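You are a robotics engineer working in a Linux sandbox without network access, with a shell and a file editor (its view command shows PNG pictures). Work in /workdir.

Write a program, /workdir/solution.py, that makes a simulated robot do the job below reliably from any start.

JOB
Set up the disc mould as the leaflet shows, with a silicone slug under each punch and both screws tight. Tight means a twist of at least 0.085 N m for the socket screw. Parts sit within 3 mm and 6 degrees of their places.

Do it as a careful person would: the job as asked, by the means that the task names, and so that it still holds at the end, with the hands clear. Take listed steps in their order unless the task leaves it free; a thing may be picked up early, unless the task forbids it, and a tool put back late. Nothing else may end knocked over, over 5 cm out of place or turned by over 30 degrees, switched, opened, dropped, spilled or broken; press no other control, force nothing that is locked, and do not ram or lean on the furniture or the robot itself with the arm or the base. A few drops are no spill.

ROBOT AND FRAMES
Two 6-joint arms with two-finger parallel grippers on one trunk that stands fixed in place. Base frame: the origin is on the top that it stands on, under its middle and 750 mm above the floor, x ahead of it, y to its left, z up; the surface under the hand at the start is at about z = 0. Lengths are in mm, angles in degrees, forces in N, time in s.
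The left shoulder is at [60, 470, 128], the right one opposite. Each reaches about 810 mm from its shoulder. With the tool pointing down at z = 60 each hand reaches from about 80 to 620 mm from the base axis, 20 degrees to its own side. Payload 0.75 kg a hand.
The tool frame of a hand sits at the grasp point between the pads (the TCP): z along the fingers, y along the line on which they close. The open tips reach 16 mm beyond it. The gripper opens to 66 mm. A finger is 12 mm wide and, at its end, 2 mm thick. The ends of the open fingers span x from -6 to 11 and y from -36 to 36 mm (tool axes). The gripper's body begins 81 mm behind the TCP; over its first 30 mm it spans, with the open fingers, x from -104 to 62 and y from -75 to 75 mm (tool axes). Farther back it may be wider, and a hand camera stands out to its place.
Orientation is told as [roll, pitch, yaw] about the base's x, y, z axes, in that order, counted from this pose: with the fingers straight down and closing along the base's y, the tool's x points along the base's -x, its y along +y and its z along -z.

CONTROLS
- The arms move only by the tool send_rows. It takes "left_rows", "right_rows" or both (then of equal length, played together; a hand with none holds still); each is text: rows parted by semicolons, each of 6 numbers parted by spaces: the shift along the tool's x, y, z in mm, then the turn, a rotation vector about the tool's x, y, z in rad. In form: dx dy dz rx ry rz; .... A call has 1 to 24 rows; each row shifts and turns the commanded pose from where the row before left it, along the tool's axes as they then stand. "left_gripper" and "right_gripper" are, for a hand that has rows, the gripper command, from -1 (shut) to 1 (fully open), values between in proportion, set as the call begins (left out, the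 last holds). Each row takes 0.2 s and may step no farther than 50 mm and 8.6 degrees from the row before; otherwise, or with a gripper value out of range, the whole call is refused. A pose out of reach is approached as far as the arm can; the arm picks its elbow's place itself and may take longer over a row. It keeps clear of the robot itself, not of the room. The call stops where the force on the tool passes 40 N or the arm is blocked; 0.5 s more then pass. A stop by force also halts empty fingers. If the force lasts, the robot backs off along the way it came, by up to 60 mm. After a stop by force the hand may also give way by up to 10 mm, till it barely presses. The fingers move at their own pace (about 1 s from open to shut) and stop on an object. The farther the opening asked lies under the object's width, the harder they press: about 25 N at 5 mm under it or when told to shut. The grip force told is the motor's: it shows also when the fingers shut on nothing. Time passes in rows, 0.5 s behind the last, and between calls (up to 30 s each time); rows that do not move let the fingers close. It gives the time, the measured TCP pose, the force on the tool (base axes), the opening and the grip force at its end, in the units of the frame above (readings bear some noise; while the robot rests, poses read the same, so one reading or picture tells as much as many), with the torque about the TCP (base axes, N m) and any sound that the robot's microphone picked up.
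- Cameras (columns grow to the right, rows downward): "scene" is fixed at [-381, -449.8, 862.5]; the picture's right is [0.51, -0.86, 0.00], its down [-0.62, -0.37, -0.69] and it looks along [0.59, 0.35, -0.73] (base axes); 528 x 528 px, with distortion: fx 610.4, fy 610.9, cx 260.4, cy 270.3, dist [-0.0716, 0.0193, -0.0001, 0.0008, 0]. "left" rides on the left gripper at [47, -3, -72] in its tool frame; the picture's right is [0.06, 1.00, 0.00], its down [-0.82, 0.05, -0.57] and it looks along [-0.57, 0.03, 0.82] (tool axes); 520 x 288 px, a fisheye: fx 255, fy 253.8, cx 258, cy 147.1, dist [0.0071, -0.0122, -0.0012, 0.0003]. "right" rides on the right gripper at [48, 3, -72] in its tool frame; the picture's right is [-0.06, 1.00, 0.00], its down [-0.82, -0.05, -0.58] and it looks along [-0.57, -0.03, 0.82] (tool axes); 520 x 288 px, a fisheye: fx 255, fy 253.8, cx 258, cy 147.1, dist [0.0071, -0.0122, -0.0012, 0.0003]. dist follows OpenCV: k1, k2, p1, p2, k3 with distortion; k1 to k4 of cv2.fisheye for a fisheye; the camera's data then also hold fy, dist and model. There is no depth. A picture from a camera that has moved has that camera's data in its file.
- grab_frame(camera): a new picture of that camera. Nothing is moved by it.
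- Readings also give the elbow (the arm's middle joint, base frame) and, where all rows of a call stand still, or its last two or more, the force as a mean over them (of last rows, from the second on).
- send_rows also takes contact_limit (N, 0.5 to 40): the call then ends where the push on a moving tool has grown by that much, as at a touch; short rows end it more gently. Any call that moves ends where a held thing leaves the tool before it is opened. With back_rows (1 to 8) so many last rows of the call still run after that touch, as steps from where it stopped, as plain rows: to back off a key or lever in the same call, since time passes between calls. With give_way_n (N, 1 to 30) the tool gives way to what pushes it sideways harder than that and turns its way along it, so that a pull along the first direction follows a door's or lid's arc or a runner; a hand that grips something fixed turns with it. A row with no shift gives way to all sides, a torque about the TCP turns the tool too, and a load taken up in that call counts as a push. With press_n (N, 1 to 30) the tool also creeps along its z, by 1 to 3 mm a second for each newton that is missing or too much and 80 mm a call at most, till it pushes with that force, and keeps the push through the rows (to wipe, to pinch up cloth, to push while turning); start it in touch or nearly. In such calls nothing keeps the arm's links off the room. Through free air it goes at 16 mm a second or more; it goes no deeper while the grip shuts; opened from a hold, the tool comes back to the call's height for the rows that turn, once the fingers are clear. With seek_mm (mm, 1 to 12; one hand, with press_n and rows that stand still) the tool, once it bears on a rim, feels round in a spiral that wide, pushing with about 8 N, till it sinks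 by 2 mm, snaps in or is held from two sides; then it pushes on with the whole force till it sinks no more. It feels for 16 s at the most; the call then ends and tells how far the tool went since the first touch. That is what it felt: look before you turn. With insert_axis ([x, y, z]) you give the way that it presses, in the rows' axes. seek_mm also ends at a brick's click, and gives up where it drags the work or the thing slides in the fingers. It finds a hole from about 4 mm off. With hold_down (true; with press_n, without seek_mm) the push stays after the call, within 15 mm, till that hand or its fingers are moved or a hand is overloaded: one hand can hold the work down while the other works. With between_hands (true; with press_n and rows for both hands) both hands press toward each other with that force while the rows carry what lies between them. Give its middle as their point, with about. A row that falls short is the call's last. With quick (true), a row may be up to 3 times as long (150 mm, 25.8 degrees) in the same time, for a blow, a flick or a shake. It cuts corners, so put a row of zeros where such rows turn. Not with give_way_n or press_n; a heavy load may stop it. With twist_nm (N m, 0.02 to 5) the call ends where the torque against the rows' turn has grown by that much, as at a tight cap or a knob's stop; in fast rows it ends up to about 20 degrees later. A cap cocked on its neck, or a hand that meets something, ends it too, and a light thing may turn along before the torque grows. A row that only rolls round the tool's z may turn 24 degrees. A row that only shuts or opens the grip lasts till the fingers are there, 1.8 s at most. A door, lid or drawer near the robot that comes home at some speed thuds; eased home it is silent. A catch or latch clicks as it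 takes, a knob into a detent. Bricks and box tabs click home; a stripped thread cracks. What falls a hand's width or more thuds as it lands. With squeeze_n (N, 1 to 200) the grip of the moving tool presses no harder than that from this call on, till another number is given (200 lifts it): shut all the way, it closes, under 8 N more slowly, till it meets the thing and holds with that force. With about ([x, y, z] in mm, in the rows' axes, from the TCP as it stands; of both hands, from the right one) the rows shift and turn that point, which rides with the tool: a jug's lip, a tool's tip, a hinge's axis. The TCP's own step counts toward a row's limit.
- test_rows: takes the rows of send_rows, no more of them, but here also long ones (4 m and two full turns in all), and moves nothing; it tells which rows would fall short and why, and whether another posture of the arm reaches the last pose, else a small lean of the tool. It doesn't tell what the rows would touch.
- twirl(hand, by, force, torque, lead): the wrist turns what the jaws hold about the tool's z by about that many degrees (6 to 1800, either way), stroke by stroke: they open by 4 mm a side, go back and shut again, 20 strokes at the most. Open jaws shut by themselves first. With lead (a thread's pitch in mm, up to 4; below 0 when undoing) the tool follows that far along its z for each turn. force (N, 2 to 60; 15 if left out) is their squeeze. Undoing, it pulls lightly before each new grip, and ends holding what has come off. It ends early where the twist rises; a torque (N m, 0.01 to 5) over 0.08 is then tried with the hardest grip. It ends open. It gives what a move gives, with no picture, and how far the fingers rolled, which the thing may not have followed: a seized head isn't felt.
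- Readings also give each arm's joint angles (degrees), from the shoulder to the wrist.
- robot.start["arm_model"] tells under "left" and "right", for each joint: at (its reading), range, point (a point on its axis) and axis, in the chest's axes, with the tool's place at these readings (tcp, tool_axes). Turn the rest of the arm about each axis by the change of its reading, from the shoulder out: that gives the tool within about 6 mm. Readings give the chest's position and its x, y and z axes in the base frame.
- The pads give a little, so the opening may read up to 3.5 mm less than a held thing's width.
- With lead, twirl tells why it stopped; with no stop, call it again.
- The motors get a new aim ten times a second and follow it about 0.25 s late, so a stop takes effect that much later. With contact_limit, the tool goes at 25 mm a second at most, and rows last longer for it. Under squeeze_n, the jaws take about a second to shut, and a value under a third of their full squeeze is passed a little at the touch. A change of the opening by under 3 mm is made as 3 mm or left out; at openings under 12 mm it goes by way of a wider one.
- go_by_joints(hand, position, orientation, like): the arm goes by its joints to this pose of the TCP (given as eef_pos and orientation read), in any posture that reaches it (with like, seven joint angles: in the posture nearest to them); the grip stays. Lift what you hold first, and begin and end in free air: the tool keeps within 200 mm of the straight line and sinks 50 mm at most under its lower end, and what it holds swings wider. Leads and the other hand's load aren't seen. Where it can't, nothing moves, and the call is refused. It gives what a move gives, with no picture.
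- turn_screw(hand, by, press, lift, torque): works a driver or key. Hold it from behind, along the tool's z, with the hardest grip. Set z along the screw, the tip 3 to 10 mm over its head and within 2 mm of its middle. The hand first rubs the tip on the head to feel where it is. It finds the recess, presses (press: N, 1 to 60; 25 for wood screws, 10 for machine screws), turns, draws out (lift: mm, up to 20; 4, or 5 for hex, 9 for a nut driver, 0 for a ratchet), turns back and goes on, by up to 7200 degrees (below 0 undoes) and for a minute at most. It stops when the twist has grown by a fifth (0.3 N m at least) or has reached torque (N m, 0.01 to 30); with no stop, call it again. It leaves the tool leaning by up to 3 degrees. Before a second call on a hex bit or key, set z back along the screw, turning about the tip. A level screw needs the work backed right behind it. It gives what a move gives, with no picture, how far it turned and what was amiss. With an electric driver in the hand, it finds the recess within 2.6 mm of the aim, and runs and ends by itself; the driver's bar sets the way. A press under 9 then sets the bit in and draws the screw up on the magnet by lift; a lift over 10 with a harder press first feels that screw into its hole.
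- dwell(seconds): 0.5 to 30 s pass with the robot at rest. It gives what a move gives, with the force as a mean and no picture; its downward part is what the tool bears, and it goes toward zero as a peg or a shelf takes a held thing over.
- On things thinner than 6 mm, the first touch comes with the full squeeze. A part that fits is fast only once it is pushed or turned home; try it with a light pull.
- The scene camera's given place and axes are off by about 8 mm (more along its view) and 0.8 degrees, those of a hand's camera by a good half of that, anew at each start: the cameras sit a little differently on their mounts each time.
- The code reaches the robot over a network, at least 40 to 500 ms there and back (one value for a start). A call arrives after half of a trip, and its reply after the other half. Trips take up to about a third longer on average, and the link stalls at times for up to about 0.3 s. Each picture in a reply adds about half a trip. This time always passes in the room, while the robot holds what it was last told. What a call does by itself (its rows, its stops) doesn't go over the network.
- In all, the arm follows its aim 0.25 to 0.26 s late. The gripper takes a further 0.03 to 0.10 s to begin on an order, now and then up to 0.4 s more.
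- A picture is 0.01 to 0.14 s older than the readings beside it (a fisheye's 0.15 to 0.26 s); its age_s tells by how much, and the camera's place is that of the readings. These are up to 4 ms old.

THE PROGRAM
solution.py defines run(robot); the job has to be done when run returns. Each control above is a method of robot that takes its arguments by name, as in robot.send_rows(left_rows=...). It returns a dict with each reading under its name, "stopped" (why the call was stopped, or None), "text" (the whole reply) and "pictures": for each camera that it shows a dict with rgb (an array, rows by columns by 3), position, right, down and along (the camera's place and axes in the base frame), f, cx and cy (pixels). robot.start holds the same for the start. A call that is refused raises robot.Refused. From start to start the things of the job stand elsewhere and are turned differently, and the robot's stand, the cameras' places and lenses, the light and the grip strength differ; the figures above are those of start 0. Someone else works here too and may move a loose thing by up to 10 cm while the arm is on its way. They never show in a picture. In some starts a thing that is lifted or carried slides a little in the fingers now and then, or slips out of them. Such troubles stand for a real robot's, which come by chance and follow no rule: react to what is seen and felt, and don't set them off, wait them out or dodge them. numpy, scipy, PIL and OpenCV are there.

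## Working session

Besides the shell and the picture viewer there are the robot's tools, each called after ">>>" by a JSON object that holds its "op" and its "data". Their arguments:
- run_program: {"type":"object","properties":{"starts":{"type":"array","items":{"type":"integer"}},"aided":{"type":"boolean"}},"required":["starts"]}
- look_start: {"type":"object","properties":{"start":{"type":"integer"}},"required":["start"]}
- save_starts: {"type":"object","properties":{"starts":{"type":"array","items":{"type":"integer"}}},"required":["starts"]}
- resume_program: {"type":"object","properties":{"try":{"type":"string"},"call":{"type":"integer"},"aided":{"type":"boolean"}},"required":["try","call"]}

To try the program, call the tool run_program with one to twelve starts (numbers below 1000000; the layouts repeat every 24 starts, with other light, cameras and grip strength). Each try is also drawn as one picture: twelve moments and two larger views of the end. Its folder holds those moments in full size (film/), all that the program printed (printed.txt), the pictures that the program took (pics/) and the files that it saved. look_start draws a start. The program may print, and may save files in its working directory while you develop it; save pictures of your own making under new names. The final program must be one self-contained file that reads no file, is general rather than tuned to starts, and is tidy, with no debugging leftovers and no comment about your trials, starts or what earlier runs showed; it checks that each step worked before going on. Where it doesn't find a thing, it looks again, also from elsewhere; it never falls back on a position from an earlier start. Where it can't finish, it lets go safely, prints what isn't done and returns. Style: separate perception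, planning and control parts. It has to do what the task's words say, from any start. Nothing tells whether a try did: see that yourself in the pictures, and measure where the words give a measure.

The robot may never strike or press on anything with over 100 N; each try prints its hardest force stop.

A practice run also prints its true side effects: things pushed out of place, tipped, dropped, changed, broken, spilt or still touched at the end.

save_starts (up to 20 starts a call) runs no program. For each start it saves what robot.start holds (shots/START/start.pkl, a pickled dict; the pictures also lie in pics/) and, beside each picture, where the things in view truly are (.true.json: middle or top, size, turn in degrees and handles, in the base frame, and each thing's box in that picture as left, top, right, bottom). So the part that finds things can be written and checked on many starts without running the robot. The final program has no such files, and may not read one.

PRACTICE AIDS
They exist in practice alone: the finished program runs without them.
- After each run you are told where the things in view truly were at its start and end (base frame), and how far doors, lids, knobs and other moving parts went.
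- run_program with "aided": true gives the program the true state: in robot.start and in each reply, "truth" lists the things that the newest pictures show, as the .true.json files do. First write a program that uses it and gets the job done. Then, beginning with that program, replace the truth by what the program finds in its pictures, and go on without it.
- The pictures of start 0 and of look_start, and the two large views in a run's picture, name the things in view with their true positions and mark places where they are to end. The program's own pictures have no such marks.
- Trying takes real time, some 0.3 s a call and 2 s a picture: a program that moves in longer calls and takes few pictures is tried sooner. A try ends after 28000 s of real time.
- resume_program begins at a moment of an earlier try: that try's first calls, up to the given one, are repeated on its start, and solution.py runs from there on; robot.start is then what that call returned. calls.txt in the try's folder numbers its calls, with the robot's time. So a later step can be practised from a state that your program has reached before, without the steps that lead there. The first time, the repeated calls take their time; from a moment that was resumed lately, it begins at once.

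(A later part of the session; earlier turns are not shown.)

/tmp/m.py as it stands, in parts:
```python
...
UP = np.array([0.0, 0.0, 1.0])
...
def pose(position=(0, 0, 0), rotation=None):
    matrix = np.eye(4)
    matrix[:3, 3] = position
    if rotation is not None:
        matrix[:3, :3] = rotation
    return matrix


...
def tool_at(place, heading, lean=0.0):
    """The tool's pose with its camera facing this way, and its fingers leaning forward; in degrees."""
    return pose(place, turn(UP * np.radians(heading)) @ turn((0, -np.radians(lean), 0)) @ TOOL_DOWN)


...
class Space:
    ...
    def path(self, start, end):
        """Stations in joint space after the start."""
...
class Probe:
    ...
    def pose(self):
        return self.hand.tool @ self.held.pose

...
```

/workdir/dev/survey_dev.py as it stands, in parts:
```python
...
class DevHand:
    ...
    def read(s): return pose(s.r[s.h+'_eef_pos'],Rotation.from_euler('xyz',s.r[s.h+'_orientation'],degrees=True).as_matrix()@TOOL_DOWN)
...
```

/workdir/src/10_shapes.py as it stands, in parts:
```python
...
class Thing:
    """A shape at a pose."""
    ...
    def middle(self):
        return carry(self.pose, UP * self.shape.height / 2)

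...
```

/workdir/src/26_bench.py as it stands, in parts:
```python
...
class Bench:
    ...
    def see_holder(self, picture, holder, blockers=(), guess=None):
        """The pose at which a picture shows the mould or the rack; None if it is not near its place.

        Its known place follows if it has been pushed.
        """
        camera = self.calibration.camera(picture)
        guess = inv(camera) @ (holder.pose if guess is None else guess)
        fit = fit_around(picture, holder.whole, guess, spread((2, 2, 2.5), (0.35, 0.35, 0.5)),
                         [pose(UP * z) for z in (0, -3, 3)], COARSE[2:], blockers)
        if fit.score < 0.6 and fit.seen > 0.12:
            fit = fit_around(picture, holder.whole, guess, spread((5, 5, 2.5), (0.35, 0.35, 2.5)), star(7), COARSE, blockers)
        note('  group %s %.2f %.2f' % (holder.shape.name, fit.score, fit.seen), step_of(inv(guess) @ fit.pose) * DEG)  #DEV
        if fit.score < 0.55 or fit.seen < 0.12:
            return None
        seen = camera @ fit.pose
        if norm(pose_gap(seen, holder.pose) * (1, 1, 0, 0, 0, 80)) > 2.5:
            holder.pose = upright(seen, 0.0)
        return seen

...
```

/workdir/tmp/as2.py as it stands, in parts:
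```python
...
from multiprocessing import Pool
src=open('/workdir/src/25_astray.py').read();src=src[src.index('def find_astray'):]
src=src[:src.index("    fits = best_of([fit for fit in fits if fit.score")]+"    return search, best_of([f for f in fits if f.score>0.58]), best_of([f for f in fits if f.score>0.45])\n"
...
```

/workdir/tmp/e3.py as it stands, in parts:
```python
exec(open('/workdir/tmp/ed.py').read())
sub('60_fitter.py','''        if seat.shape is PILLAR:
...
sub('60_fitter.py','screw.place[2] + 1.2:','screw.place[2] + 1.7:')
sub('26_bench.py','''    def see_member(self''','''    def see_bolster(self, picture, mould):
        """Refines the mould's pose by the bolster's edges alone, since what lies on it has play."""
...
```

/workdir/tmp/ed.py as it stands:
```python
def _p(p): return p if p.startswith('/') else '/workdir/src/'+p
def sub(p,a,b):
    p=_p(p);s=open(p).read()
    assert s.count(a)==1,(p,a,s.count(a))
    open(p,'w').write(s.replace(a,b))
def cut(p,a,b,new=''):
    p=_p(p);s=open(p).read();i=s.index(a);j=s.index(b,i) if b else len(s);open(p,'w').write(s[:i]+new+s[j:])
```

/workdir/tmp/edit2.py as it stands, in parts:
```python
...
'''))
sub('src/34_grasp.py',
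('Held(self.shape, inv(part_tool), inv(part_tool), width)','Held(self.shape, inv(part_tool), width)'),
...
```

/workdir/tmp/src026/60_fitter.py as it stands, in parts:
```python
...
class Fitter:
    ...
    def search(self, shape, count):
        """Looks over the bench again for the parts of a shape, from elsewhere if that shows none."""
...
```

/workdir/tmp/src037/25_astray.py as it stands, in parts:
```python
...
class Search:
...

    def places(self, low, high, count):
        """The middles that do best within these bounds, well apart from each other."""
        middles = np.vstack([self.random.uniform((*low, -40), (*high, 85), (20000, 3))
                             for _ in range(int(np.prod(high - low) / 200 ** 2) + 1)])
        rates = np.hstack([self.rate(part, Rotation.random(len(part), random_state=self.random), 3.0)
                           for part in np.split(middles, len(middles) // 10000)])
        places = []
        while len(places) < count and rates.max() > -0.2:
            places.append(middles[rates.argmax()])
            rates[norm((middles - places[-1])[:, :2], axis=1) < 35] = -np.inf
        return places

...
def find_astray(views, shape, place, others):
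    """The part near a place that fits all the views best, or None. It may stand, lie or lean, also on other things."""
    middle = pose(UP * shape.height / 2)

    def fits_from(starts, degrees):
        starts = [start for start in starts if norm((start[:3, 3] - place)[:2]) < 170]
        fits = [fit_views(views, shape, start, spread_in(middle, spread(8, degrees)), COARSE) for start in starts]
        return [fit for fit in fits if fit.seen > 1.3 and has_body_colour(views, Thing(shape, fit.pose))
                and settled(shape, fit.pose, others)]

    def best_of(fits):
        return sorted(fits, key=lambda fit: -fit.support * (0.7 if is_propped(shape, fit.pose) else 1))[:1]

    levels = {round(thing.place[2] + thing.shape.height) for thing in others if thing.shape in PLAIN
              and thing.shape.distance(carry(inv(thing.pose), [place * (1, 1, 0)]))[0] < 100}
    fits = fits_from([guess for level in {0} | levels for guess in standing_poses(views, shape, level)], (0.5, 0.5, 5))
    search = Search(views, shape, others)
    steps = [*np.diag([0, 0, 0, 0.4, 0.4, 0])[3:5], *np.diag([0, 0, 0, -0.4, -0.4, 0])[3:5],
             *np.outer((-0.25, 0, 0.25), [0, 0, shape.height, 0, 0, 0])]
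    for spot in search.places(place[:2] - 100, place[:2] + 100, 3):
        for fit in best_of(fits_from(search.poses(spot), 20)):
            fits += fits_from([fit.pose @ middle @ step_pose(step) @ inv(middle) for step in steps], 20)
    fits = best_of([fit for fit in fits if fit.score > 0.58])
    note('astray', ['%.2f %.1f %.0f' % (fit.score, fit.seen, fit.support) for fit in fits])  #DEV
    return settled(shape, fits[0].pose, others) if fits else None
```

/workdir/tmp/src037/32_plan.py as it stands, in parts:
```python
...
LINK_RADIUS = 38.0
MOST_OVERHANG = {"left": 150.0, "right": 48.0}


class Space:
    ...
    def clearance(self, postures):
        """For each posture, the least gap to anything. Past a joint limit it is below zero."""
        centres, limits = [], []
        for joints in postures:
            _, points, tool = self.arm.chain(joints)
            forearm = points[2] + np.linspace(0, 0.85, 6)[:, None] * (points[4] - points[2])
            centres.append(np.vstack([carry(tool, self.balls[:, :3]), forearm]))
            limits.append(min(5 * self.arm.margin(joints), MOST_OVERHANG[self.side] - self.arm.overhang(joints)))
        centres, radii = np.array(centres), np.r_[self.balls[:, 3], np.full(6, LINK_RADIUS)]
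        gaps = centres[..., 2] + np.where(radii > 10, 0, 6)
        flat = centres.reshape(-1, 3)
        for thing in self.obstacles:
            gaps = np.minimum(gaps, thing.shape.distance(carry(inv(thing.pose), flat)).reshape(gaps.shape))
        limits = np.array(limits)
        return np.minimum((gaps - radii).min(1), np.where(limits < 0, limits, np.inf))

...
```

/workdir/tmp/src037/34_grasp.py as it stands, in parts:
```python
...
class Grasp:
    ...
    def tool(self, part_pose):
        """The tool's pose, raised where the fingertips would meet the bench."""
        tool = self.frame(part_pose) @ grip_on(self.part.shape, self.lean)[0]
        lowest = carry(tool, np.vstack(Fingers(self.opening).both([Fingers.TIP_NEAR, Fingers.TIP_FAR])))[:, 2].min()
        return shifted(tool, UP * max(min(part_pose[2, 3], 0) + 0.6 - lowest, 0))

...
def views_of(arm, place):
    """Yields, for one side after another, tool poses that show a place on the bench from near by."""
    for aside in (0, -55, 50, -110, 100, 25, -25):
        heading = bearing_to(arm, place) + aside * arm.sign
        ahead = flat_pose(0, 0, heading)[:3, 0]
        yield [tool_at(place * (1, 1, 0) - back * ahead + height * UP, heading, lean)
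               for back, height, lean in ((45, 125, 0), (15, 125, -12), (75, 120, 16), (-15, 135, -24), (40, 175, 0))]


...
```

```bash
cd /workdir; grep -n "ARM_FEET\|MAST\|BENCH_LOW" src/10_shapes.py src/24_find.py | head; grep -n -i "force" runs/038_start75/notes.txt | head; cat > tmp/rad.py <<'E'
import pickle,glob,numpy as np,sys
sys.path.insert(0,'/workdir/dev')
class U(pickle.Unpickler):
    def find_class(s,m,n):
        try: return super().find_class(m,n)
        except Exception: return type(n,(),{})
for run in sorted(glob.glob('/workdir/runs/03[78]_start*')):
    try: d=U(open(run+'/log.pkl','rb')).load()
    except Exception as e: print(run,e);continue
    out=[]
    for e in d['log']:
        if e['kind']=='pic' or e['kind']=='test_rows': continue
        r=e['r']
        for h,s in (('left',470),('right',-470)):
            p=np.array(r[h+'_eef_pos']);rad=np.hypot(p[0]-60,p[1]-s)
            if rad<175: out.append((e['n'],h[0],int(rad),int(p[2]),int(r[h+'_joint angles'][3]),'S' if r['stopped'] else ''))
    if out: print(run[-11:],len(out),sorted(out,key=lambda o:o[2])[:6],[o for o in out if o[-1]])
E
python tmp/rad.py
```

```text
src/10_shapes.py:310:MAST = (Thing(Round("mast", "grey", ((51.0, 0.0, 42.0), (37.0, 42.0, 102.0))), pose()),
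src/10_shapes.py:313:ARM_FEET = {"left": Thing(ARM_FOOT, pose((60, 470, 0))), "right": Thing(ARM_FOOT, pose((60, -470, 0)))}
src/24_find.py:7:BENCH_LOW, BENCH_HIGH = np.array([-130.0, -560.0]), np.array([520.0, 560.0])
src/24_find.py:37:        low, high = np.maximum(camera[:2, 3] - reach, BENCH_LOW), np.minimum(camera[:2, 3] + reach, BENCH_HIGH)
124: 440 TROUBLE Trouble the right arm was stopped in row 10 (right hand): the force on the tool passed its limit at 45 N (the readings are from after the stop); the commanded pose is now the measured one
037_start53 11 [(929, 'r', 140, 25, 141, ''), (930, 'r', 140, 24, 141, ''), (931, 'r', 140, 25, 141, ''), (928, 'r', 141, 25, 141, ''), (927, 'r', 142, 24, 141, ''), (932, 'r', 143, 66, 138, '')] []
037_start54 10 [(769, 'r', 167, 17, 140, ''), (770, 'r', 167, 19, 140, ''), (771, 'r', 167, 19, 140, ''), (772, 'r', 167, 19, 140, ''), (777, 'r', 167, 108, 132, ''), (773, 'r', 168, 19, 140, '')] []
037_start55 9 [(1046, 'r', 138, 26, 143, ''), (1047, 'r', 138, 28, 143, ''), (1048, 'r', 138, 28, 143, ''), (1045, 'r', 139, 27, 143, ''), (1049, 'r', 139, 28, 143, ''), (1050, 'r', 140, 70, 140, '')] []
037_start56 8 [(289, 'l', 153, 81, 145, ''), (291, 'l', 153, 81, 145, ''), (286, 'l', 154, 39, 150, ''), (287, 'l', 154, 39, 150, ''), (288, 'l', 154, 39, 150, ''), (285, 'l', 156, 39, 150, '')] []
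037_start57 8 [(862, 'r', 170, 29, 139, ''), (864, 'r', 170, 29, 139, ''), (865, 'r', 170, 29, 139, ''), (866, 'r', 170, 29, 139, ''), (863, 'r', 171, 31, 139, ''), (867, 'r', 171, 72, 135, '')] []
037_start59 11 [(896, 'r', 140, 19, 145, ''), (897, 'r', 140, 19, 145, ''), (898, 'r', 140, 19, 145, ''), (899, 'r', 140, 19, 145, ''), (895, 'r', 141, 18, 145, ''), (900, 'r', 142, 62, 141, '')] []
037_start61 8 [(164, 'l', 150, 38, 151, ''), (167, 'l', 150, 80, 146, ''), (163, 'l', 151, 36, 151, ''), (165, 'l', 151, 38, 151, ''), (166, 'l', 151, 38, 151, ''), (169, 'l', 151, 81, 146, '')] []
037_start62 10 [(910, 'r', 167, 16, 140, ''), (911, 'r', 167, 16, 140, ''), (912, 'r', 167, 16, 140, ''), (913, 'r', 168, 59, 137, ''), (909, 'r', 169, 16, 140, ''), (915, 'r', 169, 59, 137, '')] []
037_start63 10 [(1042, 'r', 142, 29, 143, ''), (1043, 'r', 142, 30, 143, ''), (1044, 'r', 143, 30, 143, ''), (1041, 'r', 144, 30, 143, ''), (1045, 'r', 144, 29, 143, ''), (1046, 'r', 144, 72, 140, '')] []
037_start64 20 [(953, 'r', 160, 29, 140, ''), (952, 'r', 161, 27, 140, ''), (955, 'r', 161, 27, 140, ''), (956, 'r', 161, 27, 140, ''), (957, 'r', 161, 27, 140, ''), (954, 'r', 162, 29, 140, '')] []
038_start67 12 [(154, 'l', 167, 40, 153, ''), (155, 'l', 167, 39, 153, ''), (159, 'l', 167, 82, 148, ''), (149, 'l', 168, 61, 150, ''), (152, 'l', 168, 38, 153, ''), (156, 'l', 168, 41, 153, '')] []
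038_start68 11 [(789, 'r', 165, 15, 140, ''), (790, 'r', 165, 14, 140, ''), (791, 'r', 166, 14, 140, ''), (792, 'r', 166, 14, 140, ''), (788, 'r', 167, 14, 140, ''), (787, 'r', 168, 14, 140, '')] []
038_start69 8 [(144, 'l', 167, 38, 152, ''), (145, 'l', 167, 38, 152, ''), (146, 'l', 167, 81, 147, ''), (148, 'l', 167, 81, 147, ''), (143, 'l', 168, 38, 152, ''), (140, 'l', 169, 61, 149, '')] []
038_start70 19 [(1101, 'r', 150, 28, 142, ''), (1102, 'r', 150, 28, 142, ''), (1103, 'r', 150, 28, 142, ''), (1100, 'r', 151, 28, 142, ''), (1104, 'r', 151, 70, 139, ''), (1106, 'r', 152, 70, 138, '')] []
038_start71 26 [(821, 'r', 153, 23, 147, ''), (826, 'r', 153, 20, 147, ''), (827, 'r', 153, 20, 147, ''), (828, 'r', 153, 19, 147, ''), (829, 'r', 153, 20, 147, ''), (833, 'r', 153, 107, 139, '')] []
038_start72 39 [(996, 'r', 145, 26, 144, ''), (997, 'r', 145, 26, 144, ''), (998, 'r', 145, 26, 144, ''), (995, 'r', 146, 26, 144, ''), (999, 'r', 146, 70, 141, ''), (1001, 'r', 147, 70, 141, '')] []
038_start73 29 [(172, 'l', 118, 41, 151, ''), (173, 'l', 118, 41, 151, ''), (174, 'l', 118, 41, 151, ''), (170, 'l', 119, 38, 151, ''), (171, 'l', 119, 40, 151, ''), (175, 'l', 119, 84, 146, '')] [(1006, 'r', 155, 57, 140, 'S')]
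038_start74 8 [(1149, 'r', 167, 26, 140, ''), (1148, 'r', 169, 24, 140, ''), (1150, 'r', 169, 26, 140, ''), (1147, 'r', 170, 24, 140, ''), (1151, 'r', 170, 26, 140, ''), (1152, 'r', 170, 26, 140, '')] []
038_start75 49 [(437, 'r', 90, 128, 144, ''), (439, 'r', 91, 128, 144, ''), (330, 'l', 97, 129, 148, ''), (332, 'l', 97, 129, 148, ''), (440, 'r', 105, 138, 140, 'S'), (441, 'r', 105, 139, 140, '')] [(440, 'r', 105, 138, 140, 'S')]
038_start76 9 [(1218, 'r', 136, 33, 143, ''), (1216, 'r', 137, 33, 143, ''), (1217, 'r', 137, 33, 143, ''), (1219, 'r', 137, 32, 143, ''), (1220, 'r', 137, 32, 143, ''), (1221, 'r', 138, 74, 140, '')] []
```

```bash
cd /workdir; sed -n 305,313p src/10_shapes.py; awk '$1>=995 && $1<=1012' runs/038_start73/notes.txt | cut -c1-260; grep -n "^1006\|^ *1006" runs/038_start73/calls.txt | cut -c1-300; cat > tmp/rad2.py <<'E'
exec(open('/workdir/tmp/rad.py').read().split('for run')[0])
for run,a,b in (('038_start73',1003,1008),('038_start75',435,442)):
    d=U(open('/workdir/runs/'+run+'/log.pkl','rb')).load()
    for e in d['log']:
        if a<=e['n']<=b and e['kind']!='pic':
            r=e['r'];print(e['n'],e['kind'],r['right_eef_pos'],r['right_orientation'],r['right_joint angles'],r['right_ft_force'],r['right_finger_gap'],r['stopped'])
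E
python tmp/rad2.py
```

```text
    """The nearest pose in which a part rests on the bench."""
    tilt = nearest_rest(shape, matrix)
    return resting(shape, Thing(shape, matrix).middle, yaw_at(shape, matrix, tilt), tilt)


MAST = (Thing(Round("mast", "grey", ((51.0, 0.0, 42.0), (37.0, 42.0, 102.0))), pose()),
        Thing(Round("pole", "grey", ((21.0, 0.0, 600.0),)), pose((-3, 0, 95), turn((0, np.radians(-18), 0)))))
ARM_FOOT = Round("arm's foot", "black", ((108.0, 0.0, 78.0), (50.0, 78.0, 150.0)))
ARM_FEET = {"left": Thing(ARM_FOOT, pose((60, 470, 0))), "right": Thing(ARM_FOOT, pose((60, -470, 0)))}
 995   group bolster 0.79 0.57 [ 0.09  0.75  0.08  0.5  -0.28 -0.26]
 995   judge 0.78 0.89 [-0.08 -0.14  0.02 -0.05 -0.55  0.  ]
 995 == set in the punch at (24.0, 0.0) 
 995  take punch right 32 210 [  81.68 -314.49    0.  ] 0
 999   spare punch 0.63 1.00 [-0.21 -0.56 -0.18 -0.14  0.15  0.  ]
1001   spare punch 0.69 1.00 [-0.29 -0.45 -0.15 -0.06 -0.23 -0.  ]
1005   shut 23.8 31.6 [ 0.18 -0.18 -0.17]
1006 TROUBLE Trouble the right arm was stopped in row 5 (right hand): the held thing left the tool; the commanded pose is now the measured one
1006 == set in the punch at (24.0, 0.0) recover
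1009 == set in the punch at (24.0, 0.0) 
1006:1006 1409.2 s send_rows
1003 send_rows [83.7, -319.2, 28.1] [4.9, -32.9, -154.2] [61.9, -1.1, 0.0, 142.4, 15.5, 69.6, -154.8] [-0.6, 0.0, -0.3] 41.7 None
1004 send_rows [84.3, -319.5, 28.0] [4.8, -32.9, -154.1] [61.8, -1.1, 0.0, 142.4, 15.4, 69.6, -154.9] [-0.9, -0.2, -1.2] 41.7 None
1005 send_rows [84.5, -318.8, 27.9] [4.7, -32.8, -154.1] [61.8, -1.1, 0.0, 142.3, 15.4, 69.6, -154.9] [-1.6, -2.1, 0.0] 23.8 None
1006 send_rows [86.5, -316.8, 57.1] [4.5, -32.4, -153.8] [61.8, -6.2, 0.0, 140.0, 14.7, 76.4, -153.1] [0.1, 0.9, -1.3] 0.0 stopped in row 5 (right hand): the held thing left the tool; the commanded pose is now the measured one
1007 send_rows [86.5, -316.2, 57.5] [4.5, -32.2, -153.9] [61.9, -6.4, 0.0, 139.9, 14.7, 76.4, -152.9] [0.9, 0.9, -4.9] 0.0 None
1008 send_rows [86.8, -315.7, 57.8] [4.5, -32.1, -153.9] [61.9, -6.4, 0.0, 139.8, 14.7, 76.4, -152.9] [-1.7, -1.1, -2.7] 14.0 None
436 go_by_joints [320.2, -250.0, 230.3] [-3.7, 14.8, 39.9] [42.1, 6.3, 0.0, 83.1, -3.3, 105.6, 1.1] [-4.0, -3.7, -4.0] 66.0 None
437 send_rows [142.8, -507.6, 128.3] [-2.9, 14.0, -19.6] [-18.5, -41.1, 0.0, 144.9, -2.6, 90.3, 1.0] [3.6, -0.1, 3.3] 66.0 None
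439 go_by_joints [142.8, -507.9, 128.0] [-2.9, 14.0, -19.6] [-18.7, -41.1, 0.0, 144.9, -2.6, 90.2, 0.8] [0.3, -0.6, -1.7] 66.0 None
440 send_rows [158.9, -506.9, 138.5] [0.3, 23.9, -57.9] [-37.1, -32.1, 0.0, 140.1, 8.6, 94.4, 19.8] [1.5, -1.5, 1.2] 66.0 stopped in row 10 (right hand): the force on the tool passed its limit at 45 N (the readings are from after the stop); the commanded pose is now the measured one
441 send_rows [158.7, -507.3, 139.0] [0.4, 23.4, -57.9] [-37.1, -32.5, 0.0, 140.1, 8.5, 94.3, 19.8] [1.5, -1.0, -0.7] 66.0 None
442 send_rows [158.4, -507.8, 152.6] [0.6, 22.3, -58.1] [-37.0, -34.3, 0.0, 138.2, 8.5, 96.8, 20.6] [0.4, 0.5, -4.0] 66.0 None
```

```bash
cd /workdir; ls runs/038_start75 | head -30
```

```text
calls.txt
film
film.png
log.pkl
notes.txt
pics
printed.txt
solution.py
state0.pkl
state1.pkl
state10.pkl
state11.pkl
state12.pkl
state13.pkl
state14.pkl
state15.pkl
state16.pkl
state17.pkl
state18.pkl
state19.pkl
state2.pkl
state20.pkl
state3.pkl
state4.pkl
state5.pkl
state6.pkl
state7.pkl
state8.pkl
state9.pkl
steps.txt
```

View /workdir/start0/pics/000_scene.png

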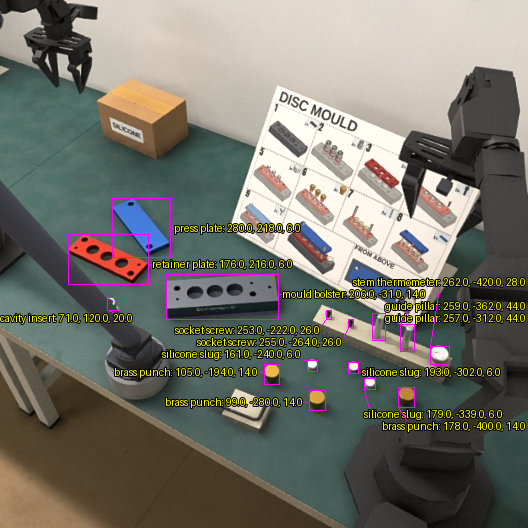

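```bash
cd /workdir; cat > tmp/e4.py <<'E'
exec(open('/workdir/tmp/ed.py').read())
sub('25_astray.py','''    fits = best_of([fit for fit in fits if fit.score > 0.58])
''','''    fits = best_of([fit for fit in fits if fit.score > 0.58] or [fit for fit in fits if search.bears_out(fit)])
''')
sub('25_astray.py','''    def places(self, low, high, count):''','''    def bears_out(self, fit):
        """Whether a fit whose edges are faint covers much that is strange."""
        turns = Rotation.from_matrix(fit.pose[None, :3, :3])
        rate = self.rate(Thing(self.shape, fit.pose).middle[None].copy(), turns, 1.5)[0]
        return fit.score > 0.47 and rate > 0.6 * len(self.views)

    def places(self, low, high, count):''')
sub('32_plan.py','''MOST_OVERHANG = {"left": 150.0, "right": 48.0}
''','''SIDE_WALL = -585.0
MOST_OVERHANG = {"left": 150.0, "right": 48.0}
''')
sub('32_plan.py','''        gaps = centres[..., 2] + np.where(radii > 10, 0, 6)
''','''        gaps = np.minimum(centres[..., 2] + np.where(radii > 10, 0, 6), centres[..., 1] - SIDE_WALL)
''')
sub('34_grasp.py','''        yield [tool_at(place * (1, 1, 0) - back * ahead + height * UP, heading, lean)
               for back, height, lean in ((45, 125, 0), (15, 125, -12), (75, 120, 16), (-15, 135, -24), (40, 175, 0))]
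''','''        tools = [tool_at(place * (1, 1, 0) - back * ahead + height * UP, heading, lean)
                 for back, height, lean in ((45, 125, 0), (15, 125, -12), (75, 120, 16), (-15, 135, -24), (40, 175, 0))]
        yield [tool for tool in tools if norm((tool[:3, 3] - arm.shoulder)[:2]) > 120]
''')
sub('26_bench.py','''        if fit.score < 0.55 or fit.seen < 0.12:
''','''        if fit.score < 0.55 or fit.seen < (0.08 if fit.score > 0.75 else 0.12):
''')
E
python tmp/e4.py; cat src/10_shapes.py
```

```text
# ======================================================================================================
# Shapes
# ======================================================================================================

def ring(x, y, z, radius, count):
    """Points and tangents of a level circle."""
    angle = (np.arange(count) + 0.5) * 2 * np.pi / count
    cos, sin, one = np.cos(angle), np.sin(angle), np.ones(count)
    return np.c_[x + radius * cos, y + radius * sin, z * one], np.c_[-sin, cos, 0 * one]


def line(start, end, count):
    """Points and tangents of a straight edge."""
    start, span = np.array(start, float), np.subtract(end, start, dtype=float)
    share = (np.arange(count) + 0.5) / count
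    return start + share[:, None] * span, np.tile(span / norm(span), (count, 1))


def join(curves):
    return np.vstack([c[0] for c in curves]), np.vstack([c[1] for c in curves])


def sight_span(start, end, low, high):
    """The shares of sight lines, from start to end, between which one coordinate lies within low..high."""
    run = np.where(np.abs(end - start) < 1e-9, 1e-9, end - start)
    a, b = (low - start) / run, (high - start) / run
    return np.minimum(a, b), np.maximum(a, b)


@dataclass(frozen=True)
class Round:
    """A turned part, standing on z = 0: cylinders (radius, from z, to z), and the radius of a bore in its top.

    Its rests are the tilts at which it may lie once it has fallen over.
    """
    name: str
    colour: str
    steps: tuple
    bore: float = 0.0
    rests: tuple = ()

    @property
    def height(self):
        return self.steps[-1][2]

    @property
    def radius(self):
        return max(step[0] for step in self.steps)

    def top_edges(self):
        radii = [r for r in (self.steps[-1][0], self.bore) if r]
        return join([ring(0, 0, self.height, r, 24) for r in radii])

    def edges(self, eye):
        """The edges that an eye at this place of the part's frame can see."""
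        curves = [ring(0, 0, self.height, self.bore, 36)] if self.bore else []
        bearing, distance = np.arctan2(eye[1], eye[0]), norm(eye[:2])
        for radius, low, high in self.steps:
            count = int(np.clip(4 * radius, 20, 48))
            curves += [ring(0, 0, low, radius, count), ring(0, 0, high, radius, count)]
            if distance > 1.3 * radius:
                for angle in bearing + np.arccos(radius / distance) * np.array([-1, 1]):
                    x, y = radius * np.cos(angle), radius * np.sin(angle)
                    curves.append(line((x, y, low), (x, y, high), int(np.clip((high - low) / 2.5, 2, 30))))
        points, tangents = join(curves)
        seen = ~self.hides(points, eye, -0.05)
        return points[seen], tangents[seen]

    def hides(self, points, eye, swell):
        hidden = np.zeros(len(points), bool)
        run = (eye - points)[:, :2]
        nearest = -(points[:, :2] * run).sum(1) / ((run ** 2).sum(1) + 1e-9)
        for radius, low, high in self.steps:
            first, last = sight_span(points[:, 2], eye[2], low - swell, high + swell)
            first, last = np.maximum(first, 0), np.minimum(last, 1)
            share = np.clip(nearest, first, np.maximum(first, last))
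            hidden |= (first < last) & (norm(points[:, :2] + share[:, None] * run, axis=1) < radius + swell)
        return hidden

    def face(self):
        """Points of the top face."""
        outer = self.steps[-1][0]
        radii = [(outer + self.bore) / 2] if self.bore else [0.3 * outer, 0.65 * outer]
        return join([ring(0, 0, self.height, r, 16) for r in radii])[0]

    def surround(self, margin):
        """Points of the ground around it."""
        return ring(0, 0, 0, self.radius + margin, 24)[0]

    def skin(self):
        """Points all over it."""
        return np.vstack([ring(0, 0, z, r, 8)[0] for r, low, high in self.steps
                          for z in np.linspace(low, high, int((high - low) / 15) + 2)])

    def distance(self, points):
        out = norm(points[:, :2], axis=1)
        return np.min([np.hypot(np.maximum(out - r, 0), np.maximum(np.maximum(low - points[:, 2], points[:, 2] - high), 0))
                       for r, low, high in self.steps], axis=0)


@dataclass(frozen=True)
class Block:
    """A flat part, lying on z = 0 about its middle, with holes (x, y, radius) in its top.

    Its lower edges count only if it is aloft, since shadows blur them on a ground.
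    """
    name: str
    colour: str
    length: float
    width: float
    height: float
    holes: tuple = ()
    aloft: bool = False
    rests = ()

    def corners(self, z, margin=0.0):
        x, y = self.length / 2 + margin, self.width / 2 + margin
        return np.array([(x, y, z), (-x, y, z), (-x, -y, z), (x, -y, z)])

    def rim(self, z, spacing, margin=0.0):
        corners = self.corners(z, margin)
        return [line(a, b, int(norm(b - a) / spacing) + 1) for a, b in zip(corners, np.roll(corners, -1, 0))]

    def top_edges(self):
        return join(self.rim(self.height, 8) + [ring(x, y, self.height, r, 16) for x, y, r in self.holes if r > 5])

    def edges(self, eye):
        lower = [(points, tangents) for points, tangents in (self.rim(0, 3.5) if self.aloft else ())
                 if np.cross(eye - points[0], tangents[0])[2] > 0]
        return join(self.rim(self.height, 3.5) + lower
                    + [ring(x, y, self.height, r, int(np.clip(3.5 * r, 12, 40))) for x, y, r in self.holes])

    def hides(self, points, eye, swell):
        half = np.array([self.length, self.width, self.height]) / 2
        middle = UP * half
        first, last = sight_span(points, eye, middle - half - swell, middle + half + swell)
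        return np.maximum(first.max(1), 0) < np.minimum(last.min(1), 1)

    def face(self):
        x, y = np.meshgrid(np.linspace(-0.46, 0.46, 13) * self.length, np.linspace(-0.38, 0.38, 4) * self.width)
        points = np.c_[x.ravel(), y.ravel(), np.full(x.size, self.height)]
        for x, y, radius in self.holes:
            points = points[norm(points[:, :2] - (x, y), axis=1) > radius + 2]
        return points

    def surround(self, margin):
        return join(self.rim(0, 15, margin))[0]

    def skin(self):
        return join(self.rim(0, 20) + self.rim(self.height, 20) + [(self.corners(0), self.corners(0))])[0]

    def distance(self, points):
        half = np.array([self.length, self.width, self.height]) / 2
        return norm(np.maximum(np.abs(points - UP * half) - half, 0), axis=1)


@dataclass(frozen=True)
class Stack:
    """Things that are put together and seen as one."""
    members: tuple

    def edges(self, eye):
        curves = []
        for member in self.members:
            points, tangents = member.shape.edges(carry(inv(member.pose), eye))
            points, tangents = carry(member.pose, points), tangents @ member.pose[:3, :3].T
            seen = ~hidden_by([other for other in self.members if other is not member], points, eye)
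            curves.append((points[seen], tangents[seen]))
        return join(curves)


def hidden_by(things, points, eye, swell=0.7):
    hidden = np.zeros(len(points), bool)
    for thing in things:
        own = inv(thing.pose)
        hidden |= thing.shape.hides(carry(own, points), carry(own, eye), swell)
    return hidden


def holes(places, radius, shift=0.0):
    return tuple((x + shift, y, radius) for x, y in places)


# Places in the bolster's frame; its x runs toward the thermometer's end.
POCKETS = ((-48.0, 0.0), (-12.0, 0.0), (24.0, 0.0))
SCREW_HOLES = ((-80.0, -13.0), (56.0, 13.0))
PILLAR_HOLES = ((-80.0, 13.0), (56.0, -13.0))
THERMOMETER_HOLE = (88.0, 0.0)
PLATE_MIDDLE = (-12.0, 0.0)

BOLSTER = Block("bolster", "steel", 200.0, 66.0, 28.0, holes(POCKETS, 15.2) + holes(PILLAR_HOLES, 6.1)
                + holes(SCREW_HOLES, 2.6) + holes([THERMOMETER_HOLE], 3.0))
RETAINER = Block("retainer plate", "red", 160.0, 50.0, 12.0, holes(POCKETS, 12.9, 12) + holes(PILLAR_HOLES, 6.6, 12)
                 + holes(SCREW_HOLES, 3.4, 12))
PRESS_PLATE = Block("press plate", "blue", 160.0, 50.0, 12.0, holes(PILLAR_HOLES, 6.8, 12))
RACK = Block("rack", "beige", 240.0, 40.0, 26.0)
INSERT = Round("insert", "steel", ((14.75, 0.0, 18.3), (12.25, 18.3, 39.6)), bore=9.0, rests=(90, 180))
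SLUG = Round("slug", "white", ((8.3, 1.0, 10.3),), rests=(90,))
PUNCH = Round("punch", "brass", ((8.4, 0.0, 16.0), (11.95, 16.0, 26.7)), rests=(76, 180))
SCREW = Round("screw", "black", ((2.5, 0.0, 19.0), (4.65, 19.0, 26.0)), rests=(83, 180))
PILLAR = Round("pillar", "steel", ((5.85, 0.0, 79.3),), rests=(90,))
THERMOMETER = Round("thermometer", "white", ((2.9, 0.0, 37.5), (14.6, 37.5, 46.5)), rests=(73, 90, 180))
KEY_STAND = Block("key's stand", "beige", 60.0, 45.0, 18.0)
KEY_ROOM = Block("hex key", "black", 130.0, 50.0, 23.0)
RACK_SLOTS = ((SCREW, -99.5, 13.0), (SCREW, -57.5, 13.0), (PILLAR, -10.0, 4.0), (PILLAR, 40.0, 4.0),
              (THERMOMETER, 98.0, 4.0))
RACKED = (SCREW, PILLAR, THERMOMETER)
BORE_BOTTOM, SLUG_THICKNESS, SLUG_TOP_RADIUS = 20.0, 11.0, 7.6
LEAFLET_WIDTH, LEAFLET_HEIGHT, LEAFLET_LEAN = 400.0, 300.0, 22.0

# The point of the tool, between the fingertips, at which parts are gripped.
PINCH = np.array([3.0, 0.0, 15.5])


class Fingers:
    """The fingers in the tool's frame. Their y is counted outward from the half opening."""

    TIP_NEAR = np.array([8.47, 0.22, 16.7])
    TIP_FAR = np.array([-1.52, -0.09, 15.76])
    ROOT_FAR = np.array([-21.83, 5.59, -40.0])
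    BACK_NEAR = np.array([17.15, 22.87, -30.0])

    def __init__(self, opening):
        self.opening = opening

    def both(self, points):
        return [np.multiply(points, (1, side, 1)) + (0, side * self.opening / 2, 0) for side in (-1, 1)]

    def edges(self, eye):
        curves = []
        for near, far, root, back in self.both([self.TIP_NEAR, self.TIP_FAR, self.ROOT_FAR, self.BACK_NEAR]):
            curves += [line(0.85 * near + 0.15 * far, 0.15 * near + 0.85 * far, 8), line(far, root, 30),
                       line(near, 0.4 * near + 0.6 * back, 24)]
        return join(curves)

    def outlines(self):
        """For each finger, its outline from the back over the tip to the root."""
        near, far, root, back = self.TIP_NEAR, self.TIP_FAR, self.ROOT_FAR, self.BACK_NEAR
        return self.both([back, (back + near) / 2, near, far, (far + root) / 2, root, 1.3 * root - 0.3 * far])


@dataclass(eq=False)
class Thing:
    """A shape at a pose."""
    shape: object
    pose: np.ndarray

    @property
    def place(self):
        return self.pose[:3, 3]

    @property
    def middle(self):
        return carry(self.pose, UP * self.shape.height / 2)

    @property
    def fallen(self):
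        return tilt_of(self.pose) > 45

    def seen_from(self, frame):
        return Thing(self.shape, inv(frame) @ self.pose)


def tilted(shape, middle, yaw, tilt):
    """The pose of a part with its middle at this place, and its top tilted toward this yaw."""
    return flat_pose(*middle[:2], yaw, middle[2]) @ pose(rotation=turn((0, np.radians(tilt), 0))) @ pose(-UP * shape.height / 2)


def resting(shape, place, yaw, tilt):
    """The pose of a part that rests on the bench with its middle over this place."""
    if not tilt:
        return flat_pose(*place[:2], yaw)
    sunk = tilted(shape, (*place[:2], 0), yaw, tilt)
    return shifted(sunk, -UP * carry(sunk, [(r, 0, z) for r, low, high in shape.steps for z in (low, high)])[:, 2].min())


def nearest_rest(shape, matrix):
    return min((0, *shape.rests), key=lambda rest: abs(rest - tilt_of(matrix)))


def yaw_at(shape, matrix, tilt):
    """The way in which a part points at this tilt. A turned part that stands has no yaw."""
    if isinstance(shape, Block):
        return yaw_of(matrix)
    return np.degrees(np.arctan2(matrix[1, 2], matrix[0, 2])) if tilt % 180 else 0.0


def is_propped(shape, matrix):
    """Whether a part could not rest at this tilt on a level."""
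    return abs(nearest_rest(shape, matrix) - tilt_of(matrix)) > 10


def at_rest(shape, matrix):
    """The pose with its tilt set right, unless the part is propped."""
    propped = is_propped(shape, matrix)
    if propped and isinstance(shape, Block):
        return matrix
    tilt = tilt_of(matrix) if propped else nearest_rest(shape, matrix)
    return tilted(shape, Thing(shape, matrix).middle, yaw_at(shape, matrix, tilt), tilt)


def on_bench(shape, matrix):
    """The nearest pose in which a part rests on the bench."""
    tilt = nearest_rest(shape, matrix)
    return resting(shape, Thing(shape, matrix).middle, yaw_at(shape, matrix, tilt), tilt)


MAST = (Thing(Round("mast", "grey", ((51.0, 0.0, 42.0), (37.0, 42.0, 102.0))), pose()),
        Thing(Round("pole", "grey", ((21.0, 0.0, 600.0),)), pose((-3, 0, 95), turn((0, np.radians(-18), 0)))))
ARM_FOOT = Round("arm's foot", "black", ((108.0, 0.0, 78.0), (50.0, 78.0, 150.0)))
ARM_FEET = {"left": Thing(ARM_FOOT, pose((60, 470, 0))), "right": Thing(ARM_FOOT, pose((60, -470, 0)))}
```

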